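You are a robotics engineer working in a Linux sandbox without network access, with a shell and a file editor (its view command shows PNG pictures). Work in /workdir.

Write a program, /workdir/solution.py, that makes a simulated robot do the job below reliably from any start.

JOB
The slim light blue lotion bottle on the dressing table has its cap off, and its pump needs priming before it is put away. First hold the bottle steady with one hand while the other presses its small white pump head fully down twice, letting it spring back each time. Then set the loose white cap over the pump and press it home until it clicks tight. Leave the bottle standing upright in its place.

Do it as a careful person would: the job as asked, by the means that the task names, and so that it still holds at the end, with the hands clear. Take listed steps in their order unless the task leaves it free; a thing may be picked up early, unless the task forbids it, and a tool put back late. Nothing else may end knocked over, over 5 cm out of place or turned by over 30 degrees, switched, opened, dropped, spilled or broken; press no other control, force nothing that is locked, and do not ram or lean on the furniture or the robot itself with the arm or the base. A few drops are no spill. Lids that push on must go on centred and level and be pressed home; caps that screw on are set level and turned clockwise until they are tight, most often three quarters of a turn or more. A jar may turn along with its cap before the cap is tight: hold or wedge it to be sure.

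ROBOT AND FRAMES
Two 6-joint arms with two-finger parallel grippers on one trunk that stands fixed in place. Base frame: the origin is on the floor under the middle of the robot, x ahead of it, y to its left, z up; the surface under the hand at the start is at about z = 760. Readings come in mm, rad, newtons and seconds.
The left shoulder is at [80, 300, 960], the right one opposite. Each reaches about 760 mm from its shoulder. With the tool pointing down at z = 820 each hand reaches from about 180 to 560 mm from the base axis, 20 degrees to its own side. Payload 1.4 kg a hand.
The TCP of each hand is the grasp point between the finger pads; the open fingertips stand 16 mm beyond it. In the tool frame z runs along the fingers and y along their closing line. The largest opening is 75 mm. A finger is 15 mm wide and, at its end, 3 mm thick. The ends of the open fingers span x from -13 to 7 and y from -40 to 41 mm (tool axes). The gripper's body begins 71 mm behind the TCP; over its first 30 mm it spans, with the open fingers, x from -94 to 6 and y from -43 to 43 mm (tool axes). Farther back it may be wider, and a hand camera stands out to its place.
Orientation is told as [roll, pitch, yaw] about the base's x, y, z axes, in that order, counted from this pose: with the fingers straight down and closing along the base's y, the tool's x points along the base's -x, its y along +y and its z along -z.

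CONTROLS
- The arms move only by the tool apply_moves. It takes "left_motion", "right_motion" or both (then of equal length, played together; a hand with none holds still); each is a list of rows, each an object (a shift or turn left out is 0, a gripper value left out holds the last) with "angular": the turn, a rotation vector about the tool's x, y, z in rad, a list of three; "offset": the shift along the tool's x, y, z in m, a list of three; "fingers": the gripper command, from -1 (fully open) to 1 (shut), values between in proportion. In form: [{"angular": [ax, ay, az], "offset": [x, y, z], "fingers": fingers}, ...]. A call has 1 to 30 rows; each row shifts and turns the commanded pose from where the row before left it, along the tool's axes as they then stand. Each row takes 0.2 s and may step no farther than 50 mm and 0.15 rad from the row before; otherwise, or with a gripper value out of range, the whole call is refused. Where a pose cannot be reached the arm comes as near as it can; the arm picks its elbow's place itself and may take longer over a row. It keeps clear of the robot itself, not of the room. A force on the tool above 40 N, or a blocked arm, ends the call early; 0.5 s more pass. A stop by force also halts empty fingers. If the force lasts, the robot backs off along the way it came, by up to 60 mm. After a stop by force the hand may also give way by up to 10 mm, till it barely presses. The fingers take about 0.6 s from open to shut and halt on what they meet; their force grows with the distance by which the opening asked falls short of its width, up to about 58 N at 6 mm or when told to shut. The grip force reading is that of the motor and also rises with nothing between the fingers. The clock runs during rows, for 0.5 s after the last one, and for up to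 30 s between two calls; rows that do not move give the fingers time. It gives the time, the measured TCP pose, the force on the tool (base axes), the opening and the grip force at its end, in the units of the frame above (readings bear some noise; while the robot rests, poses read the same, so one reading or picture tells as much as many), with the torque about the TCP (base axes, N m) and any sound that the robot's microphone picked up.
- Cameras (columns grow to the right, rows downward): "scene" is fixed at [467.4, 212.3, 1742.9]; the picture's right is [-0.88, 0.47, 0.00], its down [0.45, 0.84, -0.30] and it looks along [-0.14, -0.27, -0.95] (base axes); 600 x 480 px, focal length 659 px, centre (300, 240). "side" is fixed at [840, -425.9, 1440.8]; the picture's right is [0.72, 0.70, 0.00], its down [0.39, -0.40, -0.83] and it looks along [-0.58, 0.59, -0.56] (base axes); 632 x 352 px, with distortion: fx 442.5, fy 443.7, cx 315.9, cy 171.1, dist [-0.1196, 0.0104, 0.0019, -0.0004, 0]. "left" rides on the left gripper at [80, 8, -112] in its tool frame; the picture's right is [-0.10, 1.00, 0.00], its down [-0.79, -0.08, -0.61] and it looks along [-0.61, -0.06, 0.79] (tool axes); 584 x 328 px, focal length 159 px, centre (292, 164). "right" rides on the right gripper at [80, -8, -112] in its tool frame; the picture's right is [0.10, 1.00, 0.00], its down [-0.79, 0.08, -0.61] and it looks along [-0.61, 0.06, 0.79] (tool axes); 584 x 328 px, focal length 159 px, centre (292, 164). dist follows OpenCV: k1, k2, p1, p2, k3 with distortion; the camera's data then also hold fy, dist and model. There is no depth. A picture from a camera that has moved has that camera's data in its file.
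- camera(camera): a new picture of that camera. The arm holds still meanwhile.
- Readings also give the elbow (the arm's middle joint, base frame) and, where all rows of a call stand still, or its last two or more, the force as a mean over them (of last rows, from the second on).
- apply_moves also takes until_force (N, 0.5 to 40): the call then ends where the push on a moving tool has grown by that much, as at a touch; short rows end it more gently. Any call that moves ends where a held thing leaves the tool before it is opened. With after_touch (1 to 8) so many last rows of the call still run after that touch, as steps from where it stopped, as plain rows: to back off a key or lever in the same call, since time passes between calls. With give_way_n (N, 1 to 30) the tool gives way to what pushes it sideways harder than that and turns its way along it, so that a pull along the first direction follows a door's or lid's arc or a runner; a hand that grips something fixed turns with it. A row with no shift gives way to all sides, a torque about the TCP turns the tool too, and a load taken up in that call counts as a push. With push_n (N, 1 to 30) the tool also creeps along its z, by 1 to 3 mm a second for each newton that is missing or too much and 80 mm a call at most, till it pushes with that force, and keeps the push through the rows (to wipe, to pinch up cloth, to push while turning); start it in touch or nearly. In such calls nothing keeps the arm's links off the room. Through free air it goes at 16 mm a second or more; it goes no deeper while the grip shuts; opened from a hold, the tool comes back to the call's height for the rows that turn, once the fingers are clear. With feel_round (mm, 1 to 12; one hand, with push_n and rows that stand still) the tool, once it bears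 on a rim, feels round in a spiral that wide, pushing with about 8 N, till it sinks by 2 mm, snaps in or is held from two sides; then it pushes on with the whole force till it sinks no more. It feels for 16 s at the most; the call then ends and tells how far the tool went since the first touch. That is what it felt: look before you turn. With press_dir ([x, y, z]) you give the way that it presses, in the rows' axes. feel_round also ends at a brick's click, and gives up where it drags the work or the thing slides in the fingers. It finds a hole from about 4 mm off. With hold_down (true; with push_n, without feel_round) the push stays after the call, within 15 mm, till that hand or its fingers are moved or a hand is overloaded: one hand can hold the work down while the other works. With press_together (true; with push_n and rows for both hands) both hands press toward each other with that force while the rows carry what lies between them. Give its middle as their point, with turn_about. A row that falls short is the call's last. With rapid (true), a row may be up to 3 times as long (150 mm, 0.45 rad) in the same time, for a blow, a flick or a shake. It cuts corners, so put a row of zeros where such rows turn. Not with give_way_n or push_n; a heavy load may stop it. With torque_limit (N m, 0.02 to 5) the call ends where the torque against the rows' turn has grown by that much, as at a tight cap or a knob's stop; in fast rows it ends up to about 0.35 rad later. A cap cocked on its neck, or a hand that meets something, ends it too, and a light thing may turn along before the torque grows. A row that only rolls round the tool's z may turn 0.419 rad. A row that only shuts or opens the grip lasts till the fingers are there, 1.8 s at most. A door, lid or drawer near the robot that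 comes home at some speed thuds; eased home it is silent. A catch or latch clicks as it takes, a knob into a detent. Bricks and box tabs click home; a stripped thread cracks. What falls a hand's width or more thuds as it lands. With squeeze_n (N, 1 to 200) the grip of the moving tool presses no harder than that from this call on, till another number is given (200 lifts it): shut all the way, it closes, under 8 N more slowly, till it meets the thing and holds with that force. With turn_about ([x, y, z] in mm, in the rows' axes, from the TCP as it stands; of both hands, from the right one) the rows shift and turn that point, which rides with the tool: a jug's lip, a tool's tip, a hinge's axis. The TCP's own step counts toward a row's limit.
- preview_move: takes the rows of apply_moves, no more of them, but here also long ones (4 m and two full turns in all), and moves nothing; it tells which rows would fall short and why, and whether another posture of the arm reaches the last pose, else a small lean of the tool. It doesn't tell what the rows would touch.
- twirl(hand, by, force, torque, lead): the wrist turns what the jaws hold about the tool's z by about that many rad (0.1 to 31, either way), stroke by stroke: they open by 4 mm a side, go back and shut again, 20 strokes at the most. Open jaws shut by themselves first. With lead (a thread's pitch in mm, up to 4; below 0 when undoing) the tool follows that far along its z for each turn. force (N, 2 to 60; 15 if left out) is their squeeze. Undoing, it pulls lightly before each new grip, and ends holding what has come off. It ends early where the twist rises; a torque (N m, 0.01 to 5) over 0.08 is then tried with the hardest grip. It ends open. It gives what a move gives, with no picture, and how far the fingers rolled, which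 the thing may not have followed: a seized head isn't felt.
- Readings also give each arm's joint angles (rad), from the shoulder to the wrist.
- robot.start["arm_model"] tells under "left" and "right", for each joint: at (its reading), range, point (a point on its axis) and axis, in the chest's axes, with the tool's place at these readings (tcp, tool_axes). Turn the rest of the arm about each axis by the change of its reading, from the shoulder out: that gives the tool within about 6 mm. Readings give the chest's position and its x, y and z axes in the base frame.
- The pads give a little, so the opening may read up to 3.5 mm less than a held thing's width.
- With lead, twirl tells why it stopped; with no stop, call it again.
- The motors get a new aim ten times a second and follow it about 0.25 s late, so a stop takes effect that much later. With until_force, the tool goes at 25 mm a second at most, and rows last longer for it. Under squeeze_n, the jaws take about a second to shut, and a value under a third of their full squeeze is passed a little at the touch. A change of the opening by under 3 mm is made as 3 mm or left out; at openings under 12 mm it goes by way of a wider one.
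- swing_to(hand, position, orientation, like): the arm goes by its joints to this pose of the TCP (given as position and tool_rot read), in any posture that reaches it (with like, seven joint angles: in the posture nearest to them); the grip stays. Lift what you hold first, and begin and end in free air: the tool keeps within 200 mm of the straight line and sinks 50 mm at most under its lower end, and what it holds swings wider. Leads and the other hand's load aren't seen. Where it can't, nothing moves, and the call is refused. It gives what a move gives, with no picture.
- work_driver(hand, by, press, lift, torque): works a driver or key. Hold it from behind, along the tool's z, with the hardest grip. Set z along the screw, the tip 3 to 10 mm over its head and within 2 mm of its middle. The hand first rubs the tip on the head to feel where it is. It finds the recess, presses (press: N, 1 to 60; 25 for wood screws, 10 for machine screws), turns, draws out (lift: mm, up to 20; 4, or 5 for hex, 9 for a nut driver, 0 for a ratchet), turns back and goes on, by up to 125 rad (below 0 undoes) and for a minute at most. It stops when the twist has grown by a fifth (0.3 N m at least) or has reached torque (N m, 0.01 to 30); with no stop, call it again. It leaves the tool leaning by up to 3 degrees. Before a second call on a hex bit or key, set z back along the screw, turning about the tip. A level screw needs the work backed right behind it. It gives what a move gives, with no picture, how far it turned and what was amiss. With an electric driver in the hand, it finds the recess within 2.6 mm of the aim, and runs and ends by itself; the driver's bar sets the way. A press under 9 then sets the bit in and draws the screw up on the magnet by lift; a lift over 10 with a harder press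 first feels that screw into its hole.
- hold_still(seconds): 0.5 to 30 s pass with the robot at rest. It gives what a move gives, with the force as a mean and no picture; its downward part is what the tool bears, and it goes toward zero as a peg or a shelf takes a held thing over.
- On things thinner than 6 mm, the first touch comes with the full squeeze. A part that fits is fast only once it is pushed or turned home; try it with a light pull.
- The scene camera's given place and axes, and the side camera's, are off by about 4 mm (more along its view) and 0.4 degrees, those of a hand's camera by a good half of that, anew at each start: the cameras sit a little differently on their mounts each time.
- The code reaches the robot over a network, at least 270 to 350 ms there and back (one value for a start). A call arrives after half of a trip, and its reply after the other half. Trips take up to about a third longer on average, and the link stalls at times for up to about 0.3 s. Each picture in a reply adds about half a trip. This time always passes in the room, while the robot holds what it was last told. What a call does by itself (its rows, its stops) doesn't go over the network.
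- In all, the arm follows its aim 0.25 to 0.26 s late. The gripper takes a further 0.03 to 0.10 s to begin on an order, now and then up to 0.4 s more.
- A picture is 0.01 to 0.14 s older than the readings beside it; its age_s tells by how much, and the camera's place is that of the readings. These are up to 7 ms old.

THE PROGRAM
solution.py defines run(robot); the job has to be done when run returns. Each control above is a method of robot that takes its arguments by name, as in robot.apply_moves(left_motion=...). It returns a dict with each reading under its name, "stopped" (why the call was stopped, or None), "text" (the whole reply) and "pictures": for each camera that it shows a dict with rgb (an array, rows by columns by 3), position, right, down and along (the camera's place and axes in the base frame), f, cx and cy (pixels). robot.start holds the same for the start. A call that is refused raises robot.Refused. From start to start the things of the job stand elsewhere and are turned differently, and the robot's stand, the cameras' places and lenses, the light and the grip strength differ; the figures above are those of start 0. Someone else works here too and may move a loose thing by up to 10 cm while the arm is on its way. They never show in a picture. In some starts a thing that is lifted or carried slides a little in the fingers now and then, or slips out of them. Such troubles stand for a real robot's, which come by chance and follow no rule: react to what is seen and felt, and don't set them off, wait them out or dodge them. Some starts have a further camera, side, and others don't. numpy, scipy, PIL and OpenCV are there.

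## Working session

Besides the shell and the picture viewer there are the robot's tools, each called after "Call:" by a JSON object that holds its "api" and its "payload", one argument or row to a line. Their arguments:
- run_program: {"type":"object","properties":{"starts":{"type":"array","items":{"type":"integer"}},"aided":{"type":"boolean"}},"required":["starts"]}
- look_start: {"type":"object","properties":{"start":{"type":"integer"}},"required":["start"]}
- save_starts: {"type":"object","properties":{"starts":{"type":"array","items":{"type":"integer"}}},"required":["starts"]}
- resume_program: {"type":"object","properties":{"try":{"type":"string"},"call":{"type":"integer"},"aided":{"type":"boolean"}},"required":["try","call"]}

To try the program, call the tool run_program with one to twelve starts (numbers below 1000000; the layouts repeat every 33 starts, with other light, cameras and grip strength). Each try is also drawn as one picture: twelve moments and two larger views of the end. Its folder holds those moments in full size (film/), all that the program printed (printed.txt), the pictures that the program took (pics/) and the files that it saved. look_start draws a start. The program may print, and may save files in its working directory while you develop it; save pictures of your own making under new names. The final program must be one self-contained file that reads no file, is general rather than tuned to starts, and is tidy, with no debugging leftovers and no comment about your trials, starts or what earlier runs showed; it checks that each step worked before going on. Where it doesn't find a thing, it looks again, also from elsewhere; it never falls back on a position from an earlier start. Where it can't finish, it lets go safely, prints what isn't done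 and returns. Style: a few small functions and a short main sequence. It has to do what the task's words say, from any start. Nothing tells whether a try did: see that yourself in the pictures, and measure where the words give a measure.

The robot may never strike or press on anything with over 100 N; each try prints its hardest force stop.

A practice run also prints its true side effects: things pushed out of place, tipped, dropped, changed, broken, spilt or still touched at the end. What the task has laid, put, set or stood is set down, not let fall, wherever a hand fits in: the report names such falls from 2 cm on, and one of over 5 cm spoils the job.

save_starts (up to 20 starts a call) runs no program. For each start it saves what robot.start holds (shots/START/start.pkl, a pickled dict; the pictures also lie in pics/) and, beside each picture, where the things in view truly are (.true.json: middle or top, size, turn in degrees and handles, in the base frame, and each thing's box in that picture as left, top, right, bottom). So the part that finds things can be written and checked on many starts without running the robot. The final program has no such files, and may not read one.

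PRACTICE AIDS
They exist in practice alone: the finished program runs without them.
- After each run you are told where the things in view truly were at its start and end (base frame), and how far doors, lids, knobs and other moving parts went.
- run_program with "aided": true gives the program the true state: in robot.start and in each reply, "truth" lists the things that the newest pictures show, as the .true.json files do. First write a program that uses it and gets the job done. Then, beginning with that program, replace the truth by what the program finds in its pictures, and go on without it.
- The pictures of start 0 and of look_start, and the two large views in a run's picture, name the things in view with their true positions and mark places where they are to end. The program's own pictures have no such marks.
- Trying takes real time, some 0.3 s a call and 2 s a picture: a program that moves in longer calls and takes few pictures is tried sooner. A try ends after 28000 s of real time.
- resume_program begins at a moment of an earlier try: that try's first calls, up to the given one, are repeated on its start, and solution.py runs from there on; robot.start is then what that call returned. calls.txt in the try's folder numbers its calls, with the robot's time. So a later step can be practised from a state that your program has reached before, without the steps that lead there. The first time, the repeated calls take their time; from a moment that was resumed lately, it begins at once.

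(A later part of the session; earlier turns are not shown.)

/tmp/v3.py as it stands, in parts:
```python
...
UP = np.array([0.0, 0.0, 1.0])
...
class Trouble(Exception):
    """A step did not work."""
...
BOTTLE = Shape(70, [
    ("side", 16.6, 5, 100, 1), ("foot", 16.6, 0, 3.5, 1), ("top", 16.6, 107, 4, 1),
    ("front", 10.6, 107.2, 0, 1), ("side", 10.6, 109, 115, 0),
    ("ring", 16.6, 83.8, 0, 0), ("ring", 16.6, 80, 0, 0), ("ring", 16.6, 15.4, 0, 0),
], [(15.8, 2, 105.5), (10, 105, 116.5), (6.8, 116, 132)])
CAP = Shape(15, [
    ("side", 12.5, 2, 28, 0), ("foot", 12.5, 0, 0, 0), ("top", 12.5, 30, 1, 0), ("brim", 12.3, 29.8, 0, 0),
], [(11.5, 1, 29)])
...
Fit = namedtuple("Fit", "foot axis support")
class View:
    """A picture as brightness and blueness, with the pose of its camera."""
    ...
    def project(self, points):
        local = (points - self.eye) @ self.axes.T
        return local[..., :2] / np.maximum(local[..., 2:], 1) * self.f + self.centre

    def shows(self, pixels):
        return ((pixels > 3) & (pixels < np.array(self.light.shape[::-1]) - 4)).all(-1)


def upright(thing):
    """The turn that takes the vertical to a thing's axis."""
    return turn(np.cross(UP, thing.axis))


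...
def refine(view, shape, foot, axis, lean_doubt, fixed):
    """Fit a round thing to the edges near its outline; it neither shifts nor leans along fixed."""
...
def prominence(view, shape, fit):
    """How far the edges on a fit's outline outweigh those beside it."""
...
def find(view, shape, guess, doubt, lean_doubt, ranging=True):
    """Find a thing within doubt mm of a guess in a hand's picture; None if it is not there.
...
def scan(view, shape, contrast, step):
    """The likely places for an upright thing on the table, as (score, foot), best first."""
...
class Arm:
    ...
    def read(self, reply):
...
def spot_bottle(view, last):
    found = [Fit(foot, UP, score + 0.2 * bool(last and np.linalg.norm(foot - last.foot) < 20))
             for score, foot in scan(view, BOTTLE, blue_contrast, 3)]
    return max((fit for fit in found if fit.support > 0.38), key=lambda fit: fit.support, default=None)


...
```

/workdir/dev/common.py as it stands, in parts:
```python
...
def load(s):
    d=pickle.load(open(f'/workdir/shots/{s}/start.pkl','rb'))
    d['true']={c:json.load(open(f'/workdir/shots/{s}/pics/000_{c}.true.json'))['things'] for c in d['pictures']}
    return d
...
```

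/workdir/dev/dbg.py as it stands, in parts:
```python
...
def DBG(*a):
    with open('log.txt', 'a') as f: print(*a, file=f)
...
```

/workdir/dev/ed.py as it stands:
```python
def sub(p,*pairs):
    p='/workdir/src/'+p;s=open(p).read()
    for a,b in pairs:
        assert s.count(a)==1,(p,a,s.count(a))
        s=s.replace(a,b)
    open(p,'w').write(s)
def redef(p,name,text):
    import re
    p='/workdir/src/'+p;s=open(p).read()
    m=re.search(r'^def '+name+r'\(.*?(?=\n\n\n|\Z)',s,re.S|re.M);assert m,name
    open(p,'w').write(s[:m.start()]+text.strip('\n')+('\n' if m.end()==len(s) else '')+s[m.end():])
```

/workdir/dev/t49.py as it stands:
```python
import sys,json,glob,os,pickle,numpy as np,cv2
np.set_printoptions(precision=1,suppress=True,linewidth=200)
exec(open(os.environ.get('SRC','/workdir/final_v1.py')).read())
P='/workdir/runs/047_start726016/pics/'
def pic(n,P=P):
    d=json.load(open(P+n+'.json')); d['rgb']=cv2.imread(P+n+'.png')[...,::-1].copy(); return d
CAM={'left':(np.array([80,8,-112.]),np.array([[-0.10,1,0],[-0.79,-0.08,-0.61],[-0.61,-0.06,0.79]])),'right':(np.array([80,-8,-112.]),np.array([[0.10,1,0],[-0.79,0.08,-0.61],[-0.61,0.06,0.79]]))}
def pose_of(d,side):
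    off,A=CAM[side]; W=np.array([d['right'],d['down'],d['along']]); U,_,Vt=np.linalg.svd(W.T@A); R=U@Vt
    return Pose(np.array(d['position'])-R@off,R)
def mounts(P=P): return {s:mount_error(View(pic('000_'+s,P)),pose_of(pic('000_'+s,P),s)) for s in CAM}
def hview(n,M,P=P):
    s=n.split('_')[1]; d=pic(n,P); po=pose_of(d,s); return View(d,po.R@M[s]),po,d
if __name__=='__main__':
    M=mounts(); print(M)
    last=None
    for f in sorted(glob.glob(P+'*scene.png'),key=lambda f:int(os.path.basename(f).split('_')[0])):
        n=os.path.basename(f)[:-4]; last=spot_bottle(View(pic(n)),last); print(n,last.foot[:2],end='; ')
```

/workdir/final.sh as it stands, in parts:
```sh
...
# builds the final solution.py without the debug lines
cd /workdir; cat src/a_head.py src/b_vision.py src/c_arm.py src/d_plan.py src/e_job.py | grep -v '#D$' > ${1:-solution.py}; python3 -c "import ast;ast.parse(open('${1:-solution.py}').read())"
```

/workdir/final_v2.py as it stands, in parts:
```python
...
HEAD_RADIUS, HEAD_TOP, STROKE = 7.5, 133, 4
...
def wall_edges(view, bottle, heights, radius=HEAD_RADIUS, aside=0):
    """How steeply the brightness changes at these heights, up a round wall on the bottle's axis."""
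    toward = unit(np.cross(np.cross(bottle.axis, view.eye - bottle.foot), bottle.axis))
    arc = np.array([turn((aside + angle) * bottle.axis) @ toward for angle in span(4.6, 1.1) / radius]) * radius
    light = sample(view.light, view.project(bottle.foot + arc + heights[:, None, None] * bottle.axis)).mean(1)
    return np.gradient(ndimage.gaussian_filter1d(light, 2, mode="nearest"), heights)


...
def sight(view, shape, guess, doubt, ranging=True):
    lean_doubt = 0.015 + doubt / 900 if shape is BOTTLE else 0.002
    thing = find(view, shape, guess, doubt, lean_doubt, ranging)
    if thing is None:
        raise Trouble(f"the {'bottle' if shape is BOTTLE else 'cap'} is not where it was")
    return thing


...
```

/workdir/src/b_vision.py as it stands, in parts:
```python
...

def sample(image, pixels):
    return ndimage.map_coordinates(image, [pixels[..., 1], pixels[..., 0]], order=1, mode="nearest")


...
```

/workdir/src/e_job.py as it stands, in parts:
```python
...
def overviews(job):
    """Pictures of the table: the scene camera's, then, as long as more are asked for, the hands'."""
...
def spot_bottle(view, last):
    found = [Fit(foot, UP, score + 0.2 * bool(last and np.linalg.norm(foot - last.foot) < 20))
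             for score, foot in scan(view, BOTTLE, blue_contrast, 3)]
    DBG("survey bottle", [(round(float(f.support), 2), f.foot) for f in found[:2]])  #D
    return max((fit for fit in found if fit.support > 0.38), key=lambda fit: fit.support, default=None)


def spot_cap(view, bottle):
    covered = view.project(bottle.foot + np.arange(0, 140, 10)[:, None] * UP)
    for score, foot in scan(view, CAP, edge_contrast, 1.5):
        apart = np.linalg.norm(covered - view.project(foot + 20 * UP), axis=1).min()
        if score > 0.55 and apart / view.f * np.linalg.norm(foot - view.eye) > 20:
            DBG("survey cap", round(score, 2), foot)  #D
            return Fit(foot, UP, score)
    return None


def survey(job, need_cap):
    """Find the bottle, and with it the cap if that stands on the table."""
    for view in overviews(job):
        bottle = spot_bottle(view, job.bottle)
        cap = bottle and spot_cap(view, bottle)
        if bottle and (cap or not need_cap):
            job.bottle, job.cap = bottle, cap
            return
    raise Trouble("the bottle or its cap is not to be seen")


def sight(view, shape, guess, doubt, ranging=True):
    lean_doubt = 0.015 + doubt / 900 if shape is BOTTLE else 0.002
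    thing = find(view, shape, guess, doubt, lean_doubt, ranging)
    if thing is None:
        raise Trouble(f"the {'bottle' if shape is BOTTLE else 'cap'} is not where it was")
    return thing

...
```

```bash
cd /workdir && cmp solution.py final_v2.py && echo same; python3 - <<'E'
import pickle,numpy as np
np.set_printoptions(precision=2,suppress=True,linewidth=200)
Q=pickle.load(open('/tmp/t63.pkl','rb'))
for name,m in [('score',lambda c:c[:,0]),('sup',lambda c:c[:,1]),('prom',lambda c:c[:,2]),('sup2',lambda c:c[:,4]),('prom2',lambda c:c[:,5]),('s+p2',lambda c:c[:,0]+c[:,5]),('sup2+p2',lambda c:c[:,4]+c[:,5]),('sup2+2p2',lambda c:c[:,4]+2*c[:,5]),('all',lambda c:c[:,0]+c[:,4]+2*c[:,5])]:
    T=[];F=[]
    for P,n,rel,shown,ap,c in Q:
        v=m(c); t=v[c[:,6]<18]; f=v[c[:,6]>=25]
        if shown and ap>35: T.append(t.max() if len(t) else 0)
        F.append(f.max())
    T=np.sort(T);F=np.sort(F)
    print(name,len(T),'T low',T[:8],'F high',F[-5:],'miss at Fmax',(T<=F[-1]).sum())
E
```

```text
same
score 73 T low [0.   0.   0.   0.   0.39 0.41 0.42 0.48] F high [0.5  0.5  0.51 0.51 0.53] miss at Fmax 23
sup 73 T low [0.   0.   0.   0.   0.59 0.61 0.62 0.62] F high [0.83 0.83 0.83 0.86 0.86] miss at Fmax 54
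prom 73 T low [0.   0.   0.   0.   0.63 0.69 0.69 0.69] F high [0.76 0.78 0.78 0.79 0.8 ] miss at Fmax 42
sup2 73 T low [0.   0.   0.   0.   0.54 0.57 0.58 0.59] F high [0.79 0.79 0.8  0.82 0.83] miss at Fmax 49
prom2 73 T low [0.   0.   0.   0.   0.66 0.66 0.67 0.68] F high [0.69 0.69 0.69 0.69 0.7 ] miss at Fmax 10
s+p2 73 T low [0.   0.   0.   0.   1.05 1.08 1.14 1.14] F high [1.13 1.14 1.15 1.18 1.2 ] miss at Fmax 12
sup2+p2 73 T low [0.   0.   0.   0.   1.24 1.25 1.29 1.31] F high [1.37 1.38 1.38 1.41 1.44] miss at Fmax 28
sup2+2p2 73 T low [0.   0.   0.   0.   1.91 1.92 1.95 2.07] F high [2.05 2.05 2.06 2.09 2.1 ] miss at Fmax 10
all 73 T low [0.   0.   0.   0.   2.31 2.33 2.43 2.57] F high [2.43 2.43 2.43 2.43 2.59] miss at Fmax 9
```

```bash
cd /workdir && python3 - <<'E'
import pickle,numpy as np
np.set_printoptions(precision=2,suppress=True,linewidth=200)
Q=pickle.load(open('/tmp/t63.pkl','rb'))
m=lambda c:c[:,0]+c[:,4]+2*c[:,5]
rows=[]
for P,n,rel,shown,ap,c in Q:
    v=m(c); f=np.where(c[:,6]>=25)[0]; i=f[v[f].argmax()]
    rows.append((v[i],P.split('/')[-3],n,c[i],rel[:2]))
    t=v[c[:,6]<18]
    if shown and ap>35 and (not len(t) or t.max()<2.65): print('LOW',P.split('/')[-3],n,int(ap),rel[:2],c[c[:,6]<18][:1], 'best',c[v.argmax()])
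for r in sorted(rows,key=lambda r:-r[0])[:14]: print(round(r[0],2),*r[1:])
E
```

```text
LOW 040_start217 017_left 86 [-75.5   3. ] [[  0.48   0.74   0.69   0.74   0.72   0.69   1.5   87.15 -75.5    1.5 ]] best [  0.48   0.74   0.69   0.74   0.72   0.69   1.5   87.15 -75.5    1.5 ]
LOW 040_start219 017_right 58 [ 46.5 178. ] [[  0.39   0.66   0.63  96.06   0.59   0.66  15.4   51.47  59.   187.  ]] best [  0.51   0.57   0.68   7.29   0.57   0.68 266.25  88.05 274.5  315.5 ]
LOW 041_start226 017_right 37 [ 75.5 161.5] [[  0.42   0.79   0.69  78.68   0.58   0.67   7.5   31.46  83.   161.5 ]] best [  0.37   0.67   0.69  20.27   0.67   0.69 229.22  88.24 279.   267.  ]
LOW 041_start228 017_right 133 [-13.5 205.5] [] best [  0.43   0.59   0.66  16.55   0.59   0.66 246.16  60.68 190.   344.  ]
LOW 041_start235 017_right 143 [ 15.  223.5] [] best [  0.51   0.82   0.67  23.05   0.8    0.64 248.46  70.22 235.5  338.  ]
LOW 045_start495006 017_left 73 [-74.  27.] [[  0.48   0.72   0.69   3.16   0.74   0.68   3.35  78.22 -77.    28.5 ]] best [  0.48   0.72   0.69   3.16   0.74   0.68   3.35  78.22 -77.    28.5 ]
LOW 045_start495011 016_right 146 [-25.5 202.5] [] best [  0.44   0.64   0.57   2.67   0.64   0.57 164.76  26.24 133.   247.5 ]
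LOW 047_start726016 016_left 53 [-59.   13.5] [[  0.49   0.76   0.74   7.09   0.71   0.71   0.    53.77 -59.    13.5 ]] best [  0.49   0.76   0.74   7.09   0.71   0.71   0.    53.77 -59.    13.5 ]
LOW 048_start726016 016_left 54 [-59.   13.5] [[  0.48   0.79   0.71  11.48   0.63   0.66   0.    54.38 -59.    13.5 ]] best [  0.48   0.79   0.71  11.48   0.63   0.66   0.    54.38 -59.    13.5 ]
LOW 054_start330011 017_right 127 [-25.5 199.5] [] best [  0.3    0.8    0.67 130.17   0.71   0.67 309.73  84.99 240.   359.  ]
2.59 041_start235 017_right [  0.51   0.82   0.67  23.05   0.8    0.64 248.46  70.22 235.5  338.  ] [ 15.  223.5]
2.43 047_start726021 011_right [  0.5    0.55   0.71  29.8    0.54   0.7  247.56  68.73 261.   300.5 ] [ 48.5 173.5]
2.43 041_start226 017_right [  0.37   0.67   0.69  20.27   0.67   0.69 229.22  88.24 279.   267.  ] [ 75.5 161.5]
2.43 047_start726018 016_right [  0.33   0.72   0.69   2.18   0.72   0.69 204.58 146.91 259.5  122.5 ] [ 56.  143.5]
2.43 040_start219 017_right [  0.51   0.57   0.68   7.29   0.57   0.68 266.25  88.05 274.5  315.5 ] [ 46.5 178. ]
2.42 040_start214 011_right [  0.37   0.71   0.71  12.48   0.66   0.69 329.01 198.95 241.5  152.5 ] [-56.  12.]
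2.4 045_start495010 012_right [  0.43   0.67   0.67  15.21   0.68   0.65 241.07 143.37 217.5  133.  ] [-18.   81.5]
2.4 054_start330000 013_right [  0.4    0.7    0.71  29.73   0.62   0.69 218.66 179.13 231.    33.  ] [13.5 55.5]
2.35 054_start330011 017_right [  0.3    0.8    0.67 130.17   0.71   0.67 309.73  84.99 240.   359.  ] [-25.5 199.5]
2.35 054_start330003 017_right [  0.47   0.67   0.61   2.89   0.66   0.61 223.12  43.73 197.5  235.5 ] [  6. 121.]
2.35 040_start216 016_right [  0.49   0.63   0.66  16.02   0.58   0.64 240.41  70.27 258.   273.  ] [ 54.5 145. ]
2.34 041_start228 017_right [  0.43   0.59   0.66  16.55   0.59   0.66 246.16  60.68 190.   344.  ] [-13.5 205.5]
2.33 041_start232 017_right [  0.28   0.7    0.67  19.04   0.71   0.67 246.81 243.89 279.   124.  ] [40.5 60.5]
2.33 047_start726017 016_right [  0.46   0.61   0.63   9.89   0.62   0.63 236.27  64.89 231.   237.  ] [ 30.5 112. ]
```

```bash
cd /workdir && cat > dev/t64.py <<'E'
import os,time
os.environ['SRC']='/tmp/v3.py'
exec(open('/workdir/dev/t49.py').read().split("if __name__")[0])
from multiprocessing import Pool
cv2.setNumThreads(1)
R=pickle.load(open('/tmp/t61.pkl','rb'))
def feats(v,b,true):
    covered=v.project(b.foot+np.arange(0,140,10)[:,None]*UP)
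    def apart(foot): return np.linalg.norm(covered-v.project(foot+20*UP),axis=1).min()/v.f*np.linalg.norm(foot-v.eye)
    c=[]
    for s,foot in scan(v,CAP,edge_contrast,1.5):
        if apart(foot)<20: continue
        row=[s]
        for lean,fixed in ((0.002,UP),(0.05,UP),(0.05,0*UP)):
            fit=refine(v,CAP,foot,UP,lean,fixed); row+=[fit.support,prominence(v,CAP,fit)]
        d=999 if true is None else np.linalg.norm(v.project(foot+15*UP)-v.project(true+15*UP))/v.f*np.linalg.norm(true-v.eye)
        c.append(row+[d,apart(foot),*(foot-b.foot)[:2]])
        if len(c)>=15: break
    return np.array(c),(0 if true is None else apart(true))
def one(item):
    P,o=item; out=[]
    if not o or o[0][1] is None: return out
    n0,b0,c0=o[0]; ok=[x for x in c0 if x[2]>20]
    if not ok or ok[0][0]<0.55: return out
    rel=np.r_[ok[0][1]-b0[0][:2],0]
    out.append((P,n0,rel,True,*feats(View(pic(n0,P)),Fit(b0[0],UP,1),b0[0]+rel)))
    n1,b1,c1=o[-1]
    if b1 is not None and max(x[0] for x in c1 if x[2]>20)<0.55:
        out.append((P,n1,rel,False,*feats(View(pic(n1,P)),Fit(b1[0],UP,1),None)))
    M=mounts(P)
    for side in ('left','right'):
        for f in sorted(glob.glob(P+f'*_{side}.png'),key=lambda f:int(os.path.basename(f).split('_')[0]))[1:2]:
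            n=os.path.basename(f)[:-4]; v=hview(n,M,P)[0]
            b=find(v,BOTTLE,Fit(b0[0],UP,1),40,0.06); sb=spot_bottle(v,None)
            if b is None or sb is None: print('nobottle',P,n,b is None,sb is None); continue
            true=b.foot+upright(b)@rel
            out.append((P,n,rel,bool(v.shows(v.project(true+np.array([[0,0,-12],[0,0,40]]))).all()),*feats(v,sb,true)))
    return out
if __name__=='__main__':
    with Pool(2) as pool: Q=sum(pool.map(one,R,1),[])
    pickle.dump(Q,open('/tmp/t64.pkl','wb'))
E
time OMP_NUM_THREADS=1 python3 dev/t64.py; cat > dev/t65.py <<'E'
import pickle,numpy as np
np.set_printoptions(precision=2,suppress=True,linewidth=200)
Q=pickle.load(open('/tmp/t64.pkl','rb'))
ms=[('score',lambda c:c[:,0])]
for k in (1,3,5):
    ms+=[(f'sup{k}',lambda c,k=k:c[:,k]),(f'prom{k}',lambda c,k=k:c[:,k+1]),(f's+p{k}',lambda c,k=k:c[:,0]+c[:,k+1]),(f'all{k}',lambda c,k=k:c[:,0]+c[:,k]+2*c[:,k+1]),(f'all1_{k}',lambda c,k=k:c[:,0]+c[:,k]+c[:,k+1])]
for kind in ('scene','hand'):
  print(kind)
  for name,m in ms:
    T=[];F=[]
    for P,n,rel,shown,c,ap in Q:
        if ('scene' in n)!=(kind=='scene'): continue
        v=m(c); t=v[c[:,7]<14]; f=v[c[:,7]>=25]
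        if shown and ap>35 and (kind=='scene' or np.linalg.norm(rel)<130): T.append(t.max() if len(t) else 0)
        F.append(f.max())
    T=np.sort(T);F=np.sort(F)
    print(' ',name,len(T),'T low',T[:6],'F high',F[-5:],'miss',(T<=F[-1]).sum(), "d' %.1f"%((np.median(T)-F.mean())/(T[T>0].std()+F.std())))
E
python3 dev/t65.py
```

```text
scene
  score 58 T low [0.57 0.6  0.61 0.63 0.63 0.63] F high [0.51 0.51 0.52 0.53 0.54] miss 0 d' 2.8
  sup1 58 T low [0.7  0.7  0.72 0.74 0.74 0.74] F high [0.76 0.76 0.76 0.76 0.8 ] miss 18 d' 1.4
  prom1 58 T low [0.74 0.76 0.77 0.77 0.78 0.78] F high [0.63 0.64 0.64 0.64 0.71] miss 0 d' 3.5
  s+p1 58 T low [1.31 1.35 1.41 1.41 1.42 1.44] F high [1.11 1.11 1.11 1.12 1.14] miss 0 d' 3.6
  all1 58 T low [2.77 2.81 2.96 2.99 3.   3.01] F high [2.37 2.39 2.41 2.47 2.58] miss 0 d' 3.4
  all1_1 58 T low [2.03 2.05 2.17 2.21 2.21 2.21] F high [1.77 1.77 1.78 1.83 1.87] miss 0 d' 3.2
  sup3 58 T low [0.71 0.75 0.76 0.76 0.78 0.78] F high [0.79 0.79 0.79 0.8  0.82] miss 13 d' 1.5
  prom3 58 T low [0.74 0.76 0.79 0.79 0.8  0.8 ] F high [0.67 0.67 0.75 0.75 0.79] miss 4 d' 2.9
  s+p3 58 T low [1.32 1.36 1.41 1.42 1.44 1.44] F high [1.14 1.15 1.15 1.17 1.26] miss 0 d' 3.3
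  all3 58 T low [2.77 2.9  3.01 3.03 3.06 3.06] F high [2.45 2.49 2.61 2.65 2.76] miss 0 d' 3.2
  all1_3 58 T low [2.03 2.13 2.21 2.24 2.26 2.27] F high [1.81 1.84 1.86 1.9  1.97] miss 0 d' 3.1
  sup5 58 T low [0.71 0.74 0.75 0.76 0.76 0.76] F high [0.79 0.79 0.82 0.82 0.82] miss 13 d' 1.5
  prom5 58 T low [0.76 0.76 0.79 0.79 0.8  0.8 ] F high [0.69 0.71 0.71 0.72 0.75] miss 0 d' 2.9
  s+p5 58 T low [1.33 1.36 1.41 1.43 1.43 1.44] F high [1.13 1.14 1.15 1.19 1.2 ] miss 0 d' 3.3
  all5 58 T low [2.83 2.88 3.01 3.04 3.05 3.06] F high [2.54 2.58 2.64 2.67 2.73] miss 0 d' 3.0
  all1_5 58 T low [2.08 2.12 2.21 2.24 2.25 2.25] F high [1.87 1.87 1.91 1.93 2.01] miss 0 d' 3.0
hand
  score 62 T low [0.3  0.33 0.38 0.39 0.41 0.42] F high [0.48 0.49 0.51 0.57 0.58] miss 32 d' 1.4
  sup1 62 T low [0.39 0.41 0.45 0.45 0.45 0.47] F high [0.78 0.78 0.79 0.84 0.84] miss 56 d' -0.1
  prom1 62 T low [0.49 0.53 0.54 0.54 0.55 0.55] F high [0.67 0.68 0.7  0.74 0.76] miss 48 d' 0.9
  s+p1 62 T low [0.85 0.91 0.91 0.92 0.95 0.98] F high [1.07 1.08 1.08 1.1  1.19] miss 19 d' 1.5
  all1 62 T low [1.96 1.97 2.01 2.05 2.07 2.08] F high [2.34 2.36 2.47 2.52 2.55] miss 28 d' 1.2
  all1_1 62 T low [1.42 1.47 1.47 1.5  1.52 1.53] F high [1.72 1.72 1.76 1.81 1.86] miss 25 d' 1.2
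  sup3 62 T low [0.46 0.5  0.51 0.51 0.57 0.57] F high [0.78 0.78 0.79 0.84 0.86] miss 55 d' 0.2
  prom3 62 T low [0.55 0.55 0.55 0.58 0.6  0.61] F high [0.68 0.69 0.72 0.74 0.77] miss 45 d' 1.0
  s+p3 62 T low [0.92 0.93 0.96 0.97 0.99 1.09] F high [1.08 1.09 1.09 1.12 1.2 ] miss 18 d' 1.6
  all3 62 T low [2.08 2.16 2.19 2.19 2.21 2.22] F high [2.38 2.39 2.47 2.56 2.57] miss 19 d' 1.4
  all1_3 62 T low [1.53 1.6  1.6  1.61 1.61 1.64] F high [1.74 1.76 1.8  1.82 1.86] miss 17 d' 1.4
  sup5 62 T low [0.61 0.63 0.63 0.63 0.67 0.68] F high [0.82 0.83 0.83 0.84 0.86] miss 36 d' 0.8
  prom5 62 T low [0.7  0.7  0.72 0.73 0.73 0.74] F high [0.73 0.74 0.74 0.75 0.77] miss 16 d' 1.7
  s+p5 62 T low [1.07 1.12 1.12 1.14 1.15 1.18] F high [1.1  1.12 1.2  1.23 1.27] miss 13 d' 1.9
  all5 62 T low [2.61 2.66 2.68 2.7  2.7  2.7 ] F high [2.59 2.59 2.59 2.65 2.74] miss 9 d' 2.0
  all1_5 62 T low [1.91 1.93 1.94 1.96 1.96 1.98] F high [1.84 1.86 1.91 1.94 2.05] miss 14 d' 2.0
real	4m52.139s
user	8m59.885s
sys	0m35.380s
```

```bash
cd /workdir && cat > dev/t66.py <<'E'
import pickle,numpy as np,itertools
np.set_printoptions(precision=2,suppress=True,linewidth=200)
Q=pickle.load(open('/tmp/t64.pkl','rb'))
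for w in [(1,0,1),(1,0,2),(1,.5,2),(1,1,2),(1,1,3),(1,1,4),(1,.5,3),(0,0,1),(0,1,3)]:
    m=lambda c:(w[0]*c[:,0]+w[1]*c[:,5]+w[2]*c[:,6])/sum(w)
    runs={}
    for P,n,rel,shown,c,ap in Q:
        v=m(c); t=v[c[:,7]<14]; f=v[c[:,7]>=25]
        d=runs.setdefault(P,dict(ht=[],f=[],st=[],sf=[]))
        d['f'].append(f.max())
        if 'scene' in n:
            d['sf'].append(f.max())
            if shown: d['st'].append(t.max())
        elif shown and ap>35 and np.linalg.norm(rel)<130: d['ht'].append(t.max() if len(t) else 0)
    gap=np.sort([max(d['ht'])-max(d['f']) for d in runs.values() if d['ht']])
    st=np.sort(sum((d['st'] for d in runs.values()),[])); sf=np.sort(sum((d['sf'] for d in runs.values()),[])); f=np.sort(sum((d['f'] for d in runs.values()),[]))
    ht=np.sort([max(d['ht']) for d in runs.values() if d['ht']])
    print(w,'gap',gap[:5],'scene T',st[:3].round(3),'F',sf[-3:].round(3),'allF',f[-3:].round(3),'handT',ht[:3].round(3),np.median(ht).round(2))
E
python3 dev/t66.py
```

```text
(1, 0, 1) gap [-0.01  0.01  0.02  0.02  0.02] scene T [0.66 0.68 0.71] F [0.58 0.6  0.6 ] allF [0.6  0.61 0.64] handT [0.53 0.56 0.56] 0.71
(1, 0, 2) gap [0.02 0.02 0.04 0.05 0.05] scene T [0.69 0.71 0.74] F [0.62 0.62 0.64] allF [0.64 0.64 0.65] handT [0.61 0.61 0.62] 0.75
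(1, 0.5, 2) gap [0.03 0.04 0.05 0.05 0.06] scene T [0.7  0.71 0.75] F [0.64 0.65 0.66] allF [0.65 0.66 0.67] handT [0.64 0.65 0.66] 0.75
(1, 1, 2) gap [0.04 0.04 0.05 0.05 0.06] scene T [0.71 0.72 0.75] F [0.66 0.67 0.68] allF [0.67 0.68 0.68] handT [0.67 0.68 0.68] 0.75
(1, 1, 3) gap [0.04 0.05 0.06 0.07 0.07] scene T [0.72 0.73 0.76] F [0.67 0.68 0.69] allF [0.68 0.69 0.69] handT [0.68 0.69 0.69] 0.76
(1, 1, 4) gap [0.04 0.05 0.07 0.07 0.08] scene T [0.72 0.73 0.77] F [0.68 0.69 0.69] allF [0.69 0.69 0.69] handT [0.69 0.7  0.7 ] 0.77
(1, 0.5, 3) gap [0.03 0.04 0.06 0.07 0.07] scene T [0.71 0.72 0.76] F [0.66 0.67 0.68] allF [0.67 0.67 0.68] handT [0.66 0.68 0.68] 0.76
(0, 0, 1) gap [0.03 0.03 0.04 0.05 0.08] scene T [0.76 0.76 0.79] F [0.71 0.72 0.75] allF [0.75 0.75 0.77] handT [0.73 0.74 0.74] 0.81
(0, 1, 3) gap [0.02 0.03 0.05 0.07 0.08] scene T [0.76 0.76 0.79] F [0.73 0.74 0.77] allF [0.76 0.76 0.77] handT [0.72 0.74 0.75] 0.82
```

```bash
cd /workdir && python3 - <<'E'
exec(open('/workdir/dev/ed.py').read())
sub('b_vision.py',('''def sample(image, pixels):''','''def best_fit(fits, least):
    """The fit with the most support; None if none has more than least."""
    return max((fit for fit in fits if fit.support > least), key=lambda fit: fit.support, default=None)


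def sample(image, pixels):'''))
sub('e_job.py',('''    return max((fit for fit in found if fit.support > 0.38), key=lambda fit: fit.support, default=None)
''','''    return best_fit(found, 0.38)
'''))
redef('e_job.py','spot_cap','''def spot_caps(view, bottle):
    """The places that look like the cap, but for those on the bottle."""
    covered = view.project(bottle.foot + np.arange(0, 140, 10)[:, None] * UP)
    for score, foot in scan(view, CAP, edge_contrast, 1.5)[:20]:
        apart = np.linalg.norm(covered - view.project(foot + 20 * UP), axis=1).min()
        if apart / view.f * np.linalg.norm(foot - view.eye) > 20:
            fit = refine(view, CAP, foot, UP, 0.05, np.zeros(3))
            yield Fit(foot, UP, (score + fit.support + 4 * prominence(view, CAP, fit)) / 6)
''')
redef('e_job.py','survey','''def survey(job, need_cap):
    """Find the bottle, and with it the cap if that stands on the table; a doubtful cap calls for more views."""
    bottles, caps, likely, sure = [], [], 0.67, 0.71
    for view in overviews(job):
        bottle = spot_bottle(view, job.bottle)
        if bottle:
            bottles.append(bottle)
            caps += [cap._replace(foot=cap.foot + bottles[0].foot - bottle.foot) for cap in spot_caps(view, bottle)]
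            if BLIND and view.f > 300: caps = []  #D
            DBG("survey caps", [(round(float(c.support), 3), c.foot[:2]) for c in sorted(caps, key=lambda c: -c.support)[:2]])  #D
            if not need_cap or best_fit(caps, sure):
                break
    cap = best_fit(caps, likely if need_cap else sure)
    if not bottles or (need_cap and not cap):
        raise Trouble("the bottle or its cap is not to be seen")
    job.bottle, job.cap = bottles[0], cap
''')
E
grep -n "def find_mouth" -A 22 src/b_vision.py; cat dev/dbg.py; grep -n "spot_cap\b" -r src
```

```text
239:def find_mouth(view, guess, doubt):
240-    """Find the cap's dark mouth, seen from below, near a guess; None if it doesn't show."""
241-    ray = unit(guess.foot - view.eye)
242-    side = unit(np.cross(guess.axis, ray))
243-    frame = np.array([side, guess.axis, np.cross(guess.axis, side)])
244-    slopes = np.linspace(-2.9, 2.9, 21)
245-    normals = np.c_[np.sin(slopes), np.cos(slopes), 0 * slopes]
246-    rim = MOUTH_RADIUS * unit(np.c_[np.sin(slopes), 0 * slopes, (ray @ guess.axis) * np.cos(slopes)])
247-    shifts = grid(span(doubt, 0.5), span(doubt, 0.5)) @ frame[:2]
248-    places, found = guess.foot + shifts, []
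249-    for roll, blur in grid(span(0.035 * (doubt - 3), 0.03), [0, 0.6, 1.2]):
250-        axes = frame @ turn(roll * frame[2])
251-        outer, inner = (sample(view.light, view.project(places[:, None] + (rim + (step - blur) * normals) @ axes))
252-                        for step in (1.2, -1.2))
253-        scores = (outer - inner).mean(1) - 0.15 * np.linalg.norm(shifts, axis=1) / doubt
254-        found.append(Fit(places[scores.argmax()], axes[1], scores.max()))
255-    mouth = max(found, key=lambda fit: fit.support)
256-    KEEP(watch=view.picture, mouth=tuple(mouth), guess=tuple(guess), doubt=doubt)  #D
257-    return mouth if mouth.support > 0.3 else None
258-
259-
260-def mount_error(view, pose):
261-    """How far a hand's camera truly sits from its given place (tool axes), told by the open fingertips."""
import pickle
np.set_printoptions(precision=1, suppress=True, linewidth=250)
def DBG(*a):
    with open('log.txt', 'a') as f: print(*a, file=f)
def KEEP(**k):
    with open('keep.pkl', 'ab') as f: pickle.dump(k, f)
def tr(r, n): return [t for t in r['truth'] if t['name'] == n][0]
def state(truth):
    d = {t['name']: t for t in truth}; o = []
    for n, k in (('face lotion bottle', 'B'), ('face lotion bottle pump', 'P'), ('face lotion bottle cap', 'C')):
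        if n in d: o.append(f"{k} {[round(x) for x in d[n]['centre']]} " + (f"now {d[n]['now']}" if 'now' in d[n] else f"tilt {d[n].get('tilt')}"))
    return ' | '.join(o)
def heard(reply):
    return [l for l in reply['text'].split('\n') if 'out of reach' in l or not l.startswith(('left', 'right', 'chest', 't:', 'stops so far'))]
def rel(arm, way):
    d = {t['name']: t for t in arm.reply.get('truth', [])}
    if not all(k in d for k in ('face lotion bottle pump', 'face lotion bottle cap')): return f"Fz {arm.force[2]:.0f}"
    P, C = d['face lotion bottle pump'], d['face lotion bottle cap']
    ax = -np.array(P['axis']); r = np.array(C['centre']) - P['centre']; lat = r - (r @ ax) * ax
    f, l = heading(way.azimuth), heading(way.azimuth + np.pi / 2)
    return f"T {lat @ f:.0f},{lat @ l:.0f},{r @ ax + 126.5 - 15:.1f} Bt {np.degrees(ax @ f):.1f},{np.degrees(ax @ l):.1f} Ct {C['tilt']} Fz {arm.force[2]:.0f}" + (f" now {P['now']}" if P['now'] else "")
```

```bash
cd /workdir && cat runs/054_start330029/printed.txt; ls runs/054_start330029/pics/*.png | xargs -n1 basename | sort -n | tr '\n' ' ' | cut -c1-900; grep -n "def prime" -A 28 src/e_job.py
```

```text
Trouble: the pump head did not go down
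The pump is primed and the cap is on tight.
000_left.png 000_right.png 000_scene.png 000_side.png 006_scene.png 012_left.png 015_left.png 017_right.png 020_right.png 022_right.png 024_right.png 025_left.png 028_left.png 030_left.png 033_left.png 041_left.png 044_left.png 054_left.png 057_left.png 072_scene.png 078_right.png 080_right.png 083_left.png 086_left.png 088_left.png 090_left.png 091_right.png 096_left.png 097_right.png 099_right.png 103_right.png 105_right.png 116_right.png 118_right.png 131_scene.png 135_left.png 137_left.png 140_left.png 143_left.png 145_left.png 147_left.png 154_left.png 156_left.png 160_right.png 162_right.png 164_left.png 165_right.png 167_left.png 168_right.png 171_left.png 172_right.png 174_left.png 175_right.png 177_left.png 178_right.png 181_left.png 183_right.png 186_left.png 187_right.png 189_left.png 190_right.png 192_right.png 194_right.png 197_right.png 199_right.png 201_right.png 202_left.
225:def prime(job):
226-    """Hold the bottle and work the pump, watching its head with the holding hand's camera."""
227-    way = take_hold(job, HEAD_TOP)
228-    heights = np.arange(HEAD_TOP - 7, HEAD_TOP + 2, 0.25)
229-
230-    def edges():
231-        return wall_edges(follow_bottle(job), job.helper.bottle, heights)
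232-
233-    at_rest = edges()
234-    while job.strokes < 2:
235-        push_down(way, HEAD_TOP - STROKE / 2, lambda: way.arm.force[2] > 27)
236-        pressed, force = edges(), way.arm.force[2]
237-        way.arm.go(over(way, HEAD_TOP + 10), within=2, pace=15)
238-        released, edge = edges(), np.abs(pressed).argmax()
239-        change = abs(pressed[edge] - at_rest[edge])
240-        DBG("STROKE", heights[edge], round(at_rest[edge], 2), round(pressed[edge], 2), round(released[edge], 2), force)  #D
241-        if force < 15 or change < 0.04 or heights[edge] > HEAD_TOP - STROKE / 2:
242-            raise Trouble("the pump head did not go down")
243-        if abs(released[edge] - pressed[edge]) < 0.3 * change:
244-            raise Trouble("the pump head did not spring back")
245-        job.strokes += 1
246-
247-
248-def slide_back(job):
249-    """Take the bottle back to its place, from which the work on its cap has pushed it."""
250-    way = plan_sliding([job.helper] if job.grip else job.arms, job.bottle, job.place, job.cap)
251-    job.choose(helper=way.arm)
252-    arm, shift = way.arm, np.r_[job.place.foot - job.bottle.foot, 0, 0, 0]
253-    DBG("SLID", arm.side, shift[:2])  #D
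```

```bash
cd /workdir && P=runs/054_start330029/pics; python3 dev/mont.py /tmp/m.png 5 4 $P/033_left.png:245,50,340,170 $P/041_left.png:245,50,340,170 $P/044_left.png:245,50,340,170 $P/054_left.png:245,50,340,170 $P/057_left.png:245,50,340,170; sed -n 30,62p runs/054_start330029/calls.txt | tr '\n' ';'; cat dev/mont.py
```

```text
30 52.4 s apply_moves;31 54.6 s apply_moves;32 56.9 s apply_moves;33 57.1 s camera;34 60.9 s apply_moves;35 61.2 s camera;36 62.9 s apply_moves;37 64.1 s apply_moves;38 65.2 s apply_moves;39 66.8 s apply_moves;40 69.5 s apply_moves;41 71.7 s apply_moves;42 73.9 s apply_moves;43 74.2 s camera;44 77.9 s apply_moves;45 78.9 s apply_moves;46 79.2 s camera;47 80.9 s apply_moves;48 82.1 s apply_moves;49 84.0 s apply_moves;50 86.3 s apply_moves;51 88.5 s apply_moves;52 89.6 s apply_moves;53 90.7 s apply_moves;54 91.9 s apply_moves;55 94.7 s apply_moves;56 98.1 s apply_moves;57 98.4 s camera;58 103.9 s apply_moves;59 109.5 s apply_moves;60 111.8 s apply_moves;61 112.1 s camera;62 115.2 s apply_moves;import sys,cv2,numpy as np,glob,os
# usage: mont.py out cols scale files... ; hand pictures are turned upright
out,cols,sc=sys.argv[1],int(sys.argv[2]),float(sys.argv[3]);ims=[]
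for f in sys.argv[4:]:
    crop=None
    if ':' in f: f,c=f.split(':');crop=list(map(int,c.split(',')))
    im=cv2.imread(f)
    if crop: im=im[crop[1]:crop[3],crop[0]:crop[2]]
    if 'left' in os.path.basename(f) or 'right' in os.path.basename(f): im=im[::-1,::-1]
    im=cv2.resize(im,None,fx=sc,fy=sc,interpolation=cv2.INTER_CUBIC)
    cv2.putText(im,os.path.basename(f)[:-4],(3,14),0,0.5,(0,255,255),1);ims.append(im)
H=max(i.shape[0] for i in ims);W=max(i.shape[1] for i in ims)
M=np.zeros((H*((len(ims)+cols-1)//cols),W*cols,3),np.uint8)
for k,i in enumerate(ims): M[k//cols*H:k//cols*H+i.shape[0],k%cols*W:k%cols*W+i.shape[1]]=i
cv2.imwrite(out,M)
```

View /tmp/m.png

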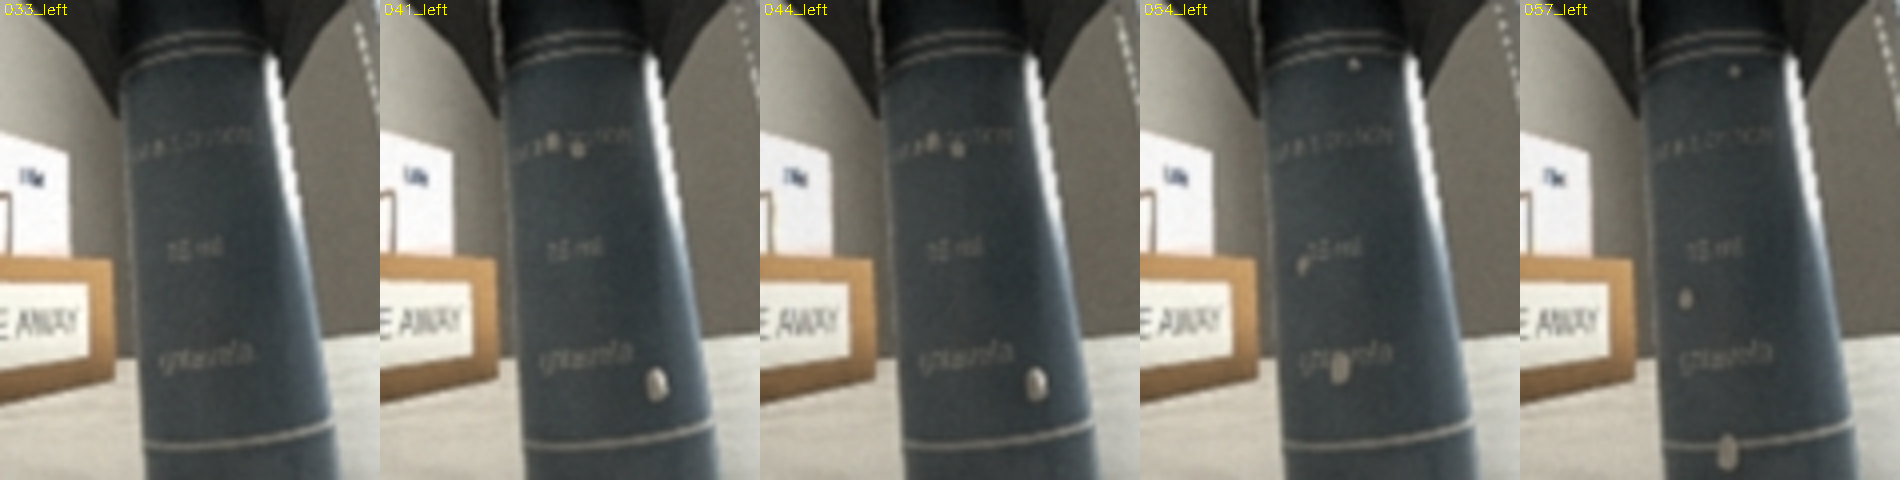

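```bash
cd /workdir && P=runs/054_start330029/pics; C=255,170,345,250; python3 dev/mont.py /tmp/m.png 5 4 $P/033_left.png:$C $P/041_left.png:$C $P/044_left.png:$C $P/054_left.png:$C $P/057_left.png:$C; cat > dev/t67.py <<'E'
import os
os.environ['SRC']='/workdir/final_v2.py'
exec(open('/workdir/dev/t49.py').read().split("if __name__")[0])
np.set_printoptions(precision=2)
P='/workdir/runs/054_start330029/pics/'
M=mounts(P)
b=spot_bottle(View(pic('006_scene',P)),None)
for n,d in (('012_left',40),('015_left',20),('028_left',10),('030_left',5)):
    b=sight(hview(n,M,P)[0],BOTTLE,b,d)
heights = np.arange(HEAD_TOP - 7, HEAD_TOP + 2, 0.25)
print(heights[::2])
for n in ('033_left','041_left','044_left','054_left','057_left'):
    v=hview(n,M,P)[0]; b=sight(v,BOTTLE,b,8); e=wall_edges(v,b,heights); print(n,b.foot,b.support,'\n',e[::2],heights[np.abs(e).argmax()])
E
python3 dev/t67.py
```

```text
[126.  126.5 127.  127.5 128.  128.5 129.  129.5 130.  130.5 131.  131.5 132.  132.5 133.  133.5 134.  134.5]
033_left [400.66 -65.58 765.56] 0.7230769230769231 
 [0.01 0.01 0.02 0.01 0.01 0.01 0.01 0.03 0.05 0.07 0.1  0.12 0.11 0.09 0.06 0.04 0.02 0.01] 131.5
041_left [400.44 -65.65 765.33] 0.7364341085271318 
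 [ 0.03  0.03 -0.   -0.07 -0.12 -0.14 -0.14 -0.1  -0.04 -0.01  0.01  0.02 -0.01 -0.05 -0.1  -0.12 -0.13 -0.1 ] 128.75
044_left [400.15 -65.87 765.64] 0.748062015503876 
 [0.01 0.01 0.02 0.02 0.02 0.02 0.02 0.02 0.03 0.05 0.07 0.09 0.09 0.08 0.07 0.05 0.03 0.01] 132.0
054_left [400.26 -65.64 765.38] 0.7307692307692307 
 [ 0.01  0.   -0.02 -0.06 -0.07 -0.08 -0.08 -0.08 -0.08 -0.09 -0.11 -0.12 -0.12 -0.1  -0.07 -0.03  0.    0.01] 131.5
057_left [400.41 -66.45 765.42] 0.7384615384615385 
 [ 0.01  0.02  0.03  0.03  0.04  0.03  0.03  0.03  0.04  0.05  0.07  0.08  0.08  0.07  0.05  0.03  0.01 -0.01] 131.5
```

View /tmp/m.png

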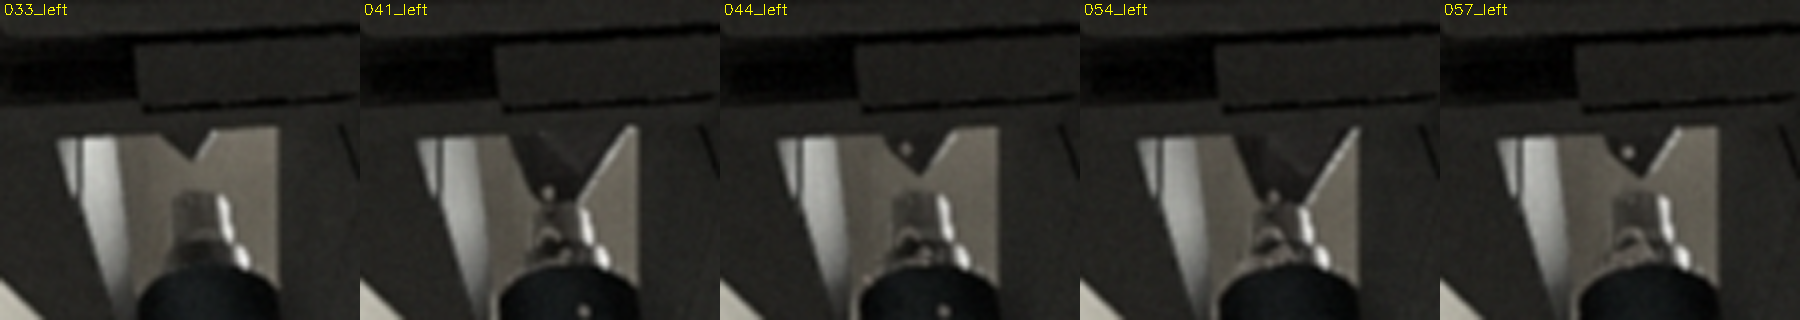

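```bash
cd /workdir && cat > dev/t68.py <<'E'
import os
os.environ['SRC']='/tmp/v3.py'
exec(open('/workdir/dev/t49.py').read().split("if __name__")[0])
from multiprocessing import Pool
cv2.setNumThreads(1)
R=pickle.load(open('/tmp/t61.pkl','rb'))
heights=np.arange(HEAD_TOP-9,HEAD_TOP+3,0.25)
def one(item):
    P,o=item
    if len(o)<2 or o[0][1] is None or o[0][0][:3]>'010': return None
    num=lambda f:int(os.path.basename(f).split('_')[0])
    fs=sorted([f for f in glob.glob(P+'*.png') if int(o[0][0][:3])<num(f)<int(o[1][0][:3])],key=num)
    if len(fs)<10: return None
    ns=[os.path.basename(f)[:-4] for f in fs]; side=ns[0].split('_')[1]; ns=[n for n in ns if side in n]
    M=mounts(P); b=Fit(o[0][1][0],UP,1); E=[]
    try:
        for k,n in enumerate(ns):
            v=hview(n,M,P)[0]; b=sight(v,BOTTLE,b,(40,20)[k] if k<2 else 10 if k<len(ns)-5 else 8)
            if k>=len(ns)-5: E.append(wall_edges(v,b,heights))
    except Trouble: return None
    return P,ns[-5:],np.array(E)
if __name__=='__main__':
    with Pool(2) as pool: Q=[q for q in pool.map(one,R,1) if q]
    pickle.dump((heights,Q),open('/tmp/t68.pkl','wb'))
E
time OMP_NUM_THREADS=1 python3 dev/t68.py; python3 - <<'E'
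import pickle,numpy as np
h,Q=pickle.load(open('/tmp/t68.pkl','rb'))
rows=[]
for P,ns,E in Q:
    for k in (1,3):
        w=(h>=126)&(h<135); old=h[w][np.abs(E[k][w]).argmax()]
        d=np.abs(E[k]-E[0]); r=np.abs(E[k+1]-E[0])
        row=[old]
        for top in (129,129.5,130):
            band=(h>=126)&(h<=top); e=np.where(band,d,0).argmax()
            row+=[d[e],abs(E[k+1][e]-E[k][e])/d[e],r[band].max()]
        rows.append((P.split('/')[-3],ns[k],row))
A=np.array([r[2] for r in rows]); np.set_printoptions(precision=2,suppress=True,linewidth=200)
print(len(A)); print(np.percentile(A,[0,2,5,25,50,75,95,98,100],axis=0))
for r in sorted(rows,key=lambda r:r[2][1])[:8]: print(r[0],r[1],np.array(r[2]))
for r in sorted(rows,key=lambda r:r[2][2])[:4]: print(r[0],r[1],np.array(r[2]))
E
```

```text
114
[[127.25   0.06   0.84   0.     0.09   0.84   0.     0.09   0.77   0.  ]
 [128.25   0.09   0.89   0.     0.11   0.89   0.01   0.12   0.87   0.01]
 [128.25   0.12   0.93   0.01   0.14   0.93   0.01   0.14   0.92   0.01]
 [128.5    0.22   0.98   0.01   0.22   0.97   0.01   0.23   0.97   0.01]
 [128.75   0.3    1.     0.01   0.31   1.     0.01   0.31   1.     0.02]
 [129.     0.34   1.03   0.02   0.36   1.03   0.02   0.36   1.02   0.03]
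 [129.25   0.44   1.13   0.04   0.44   1.13   0.04   0.44   1.14   0.05]
 [129.69   0.51   1.22   0.06   0.51   1.22   0.06   0.51   1.22   0.06]
 [131.5    0.54   1.36   0.11   0.54   1.36   0.11   0.54   1.36   0.11]]
041_start229 049_left [127.25   0.06   0.9    0.01   0.09   1.01   0.01   0.11   0.95   0.01]
047_start726016 045_right [129.75   0.08   1.08   0.01   0.15   1.01   0.01   0.23   0.98   0.01]
045_start495007 071_right [128.75   0.09   0.84   0.02   0.09   0.84   0.04   0.09   0.84   0.05]
054_start330029 054_left [131.5    0.09   1.16   0.03   0.11   1.02   0.03   0.13   0.93   0.03]
045_start495008 052_left [129.5    0.1    1.02   0.03   0.13   0.91   0.03   0.17   0.77   0.04]
048_start726016 060_right [129.5    0.1    1.14   0.01   0.15   1.18   0.03   0.21   1.2    0.04]
041_start224 045_left [129.     0.12   1.36   0.04   0.12   1.36   0.04   0.12   1.36   0.04]
047_start726017 053_left [128.75   0.13   0.87   0.02   0.13   0.87   0.04   0.13   0.87   0.05]
045_start495007 071_right [128.75   0.09   0.84   0.02   0.09   0.84   0.04   0.09   0.84   0.05]
047_start726017 053_left [128.75   0.13   0.87   0.02   0.13   0.87   0.04   0.13   0.87   0.05]
040_start217 058_right [128.5    0.22   0.88   0.04   0.22   0.88   0.04   0.22   0.88   0.04]
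041_start229 049_left [127.25   0.06   0.9    0.01   0.09   1.01   0.01   0.11   0.95   0.01]
real	2m26.311s
user	4m43.143s
sys	0m2.242s
```

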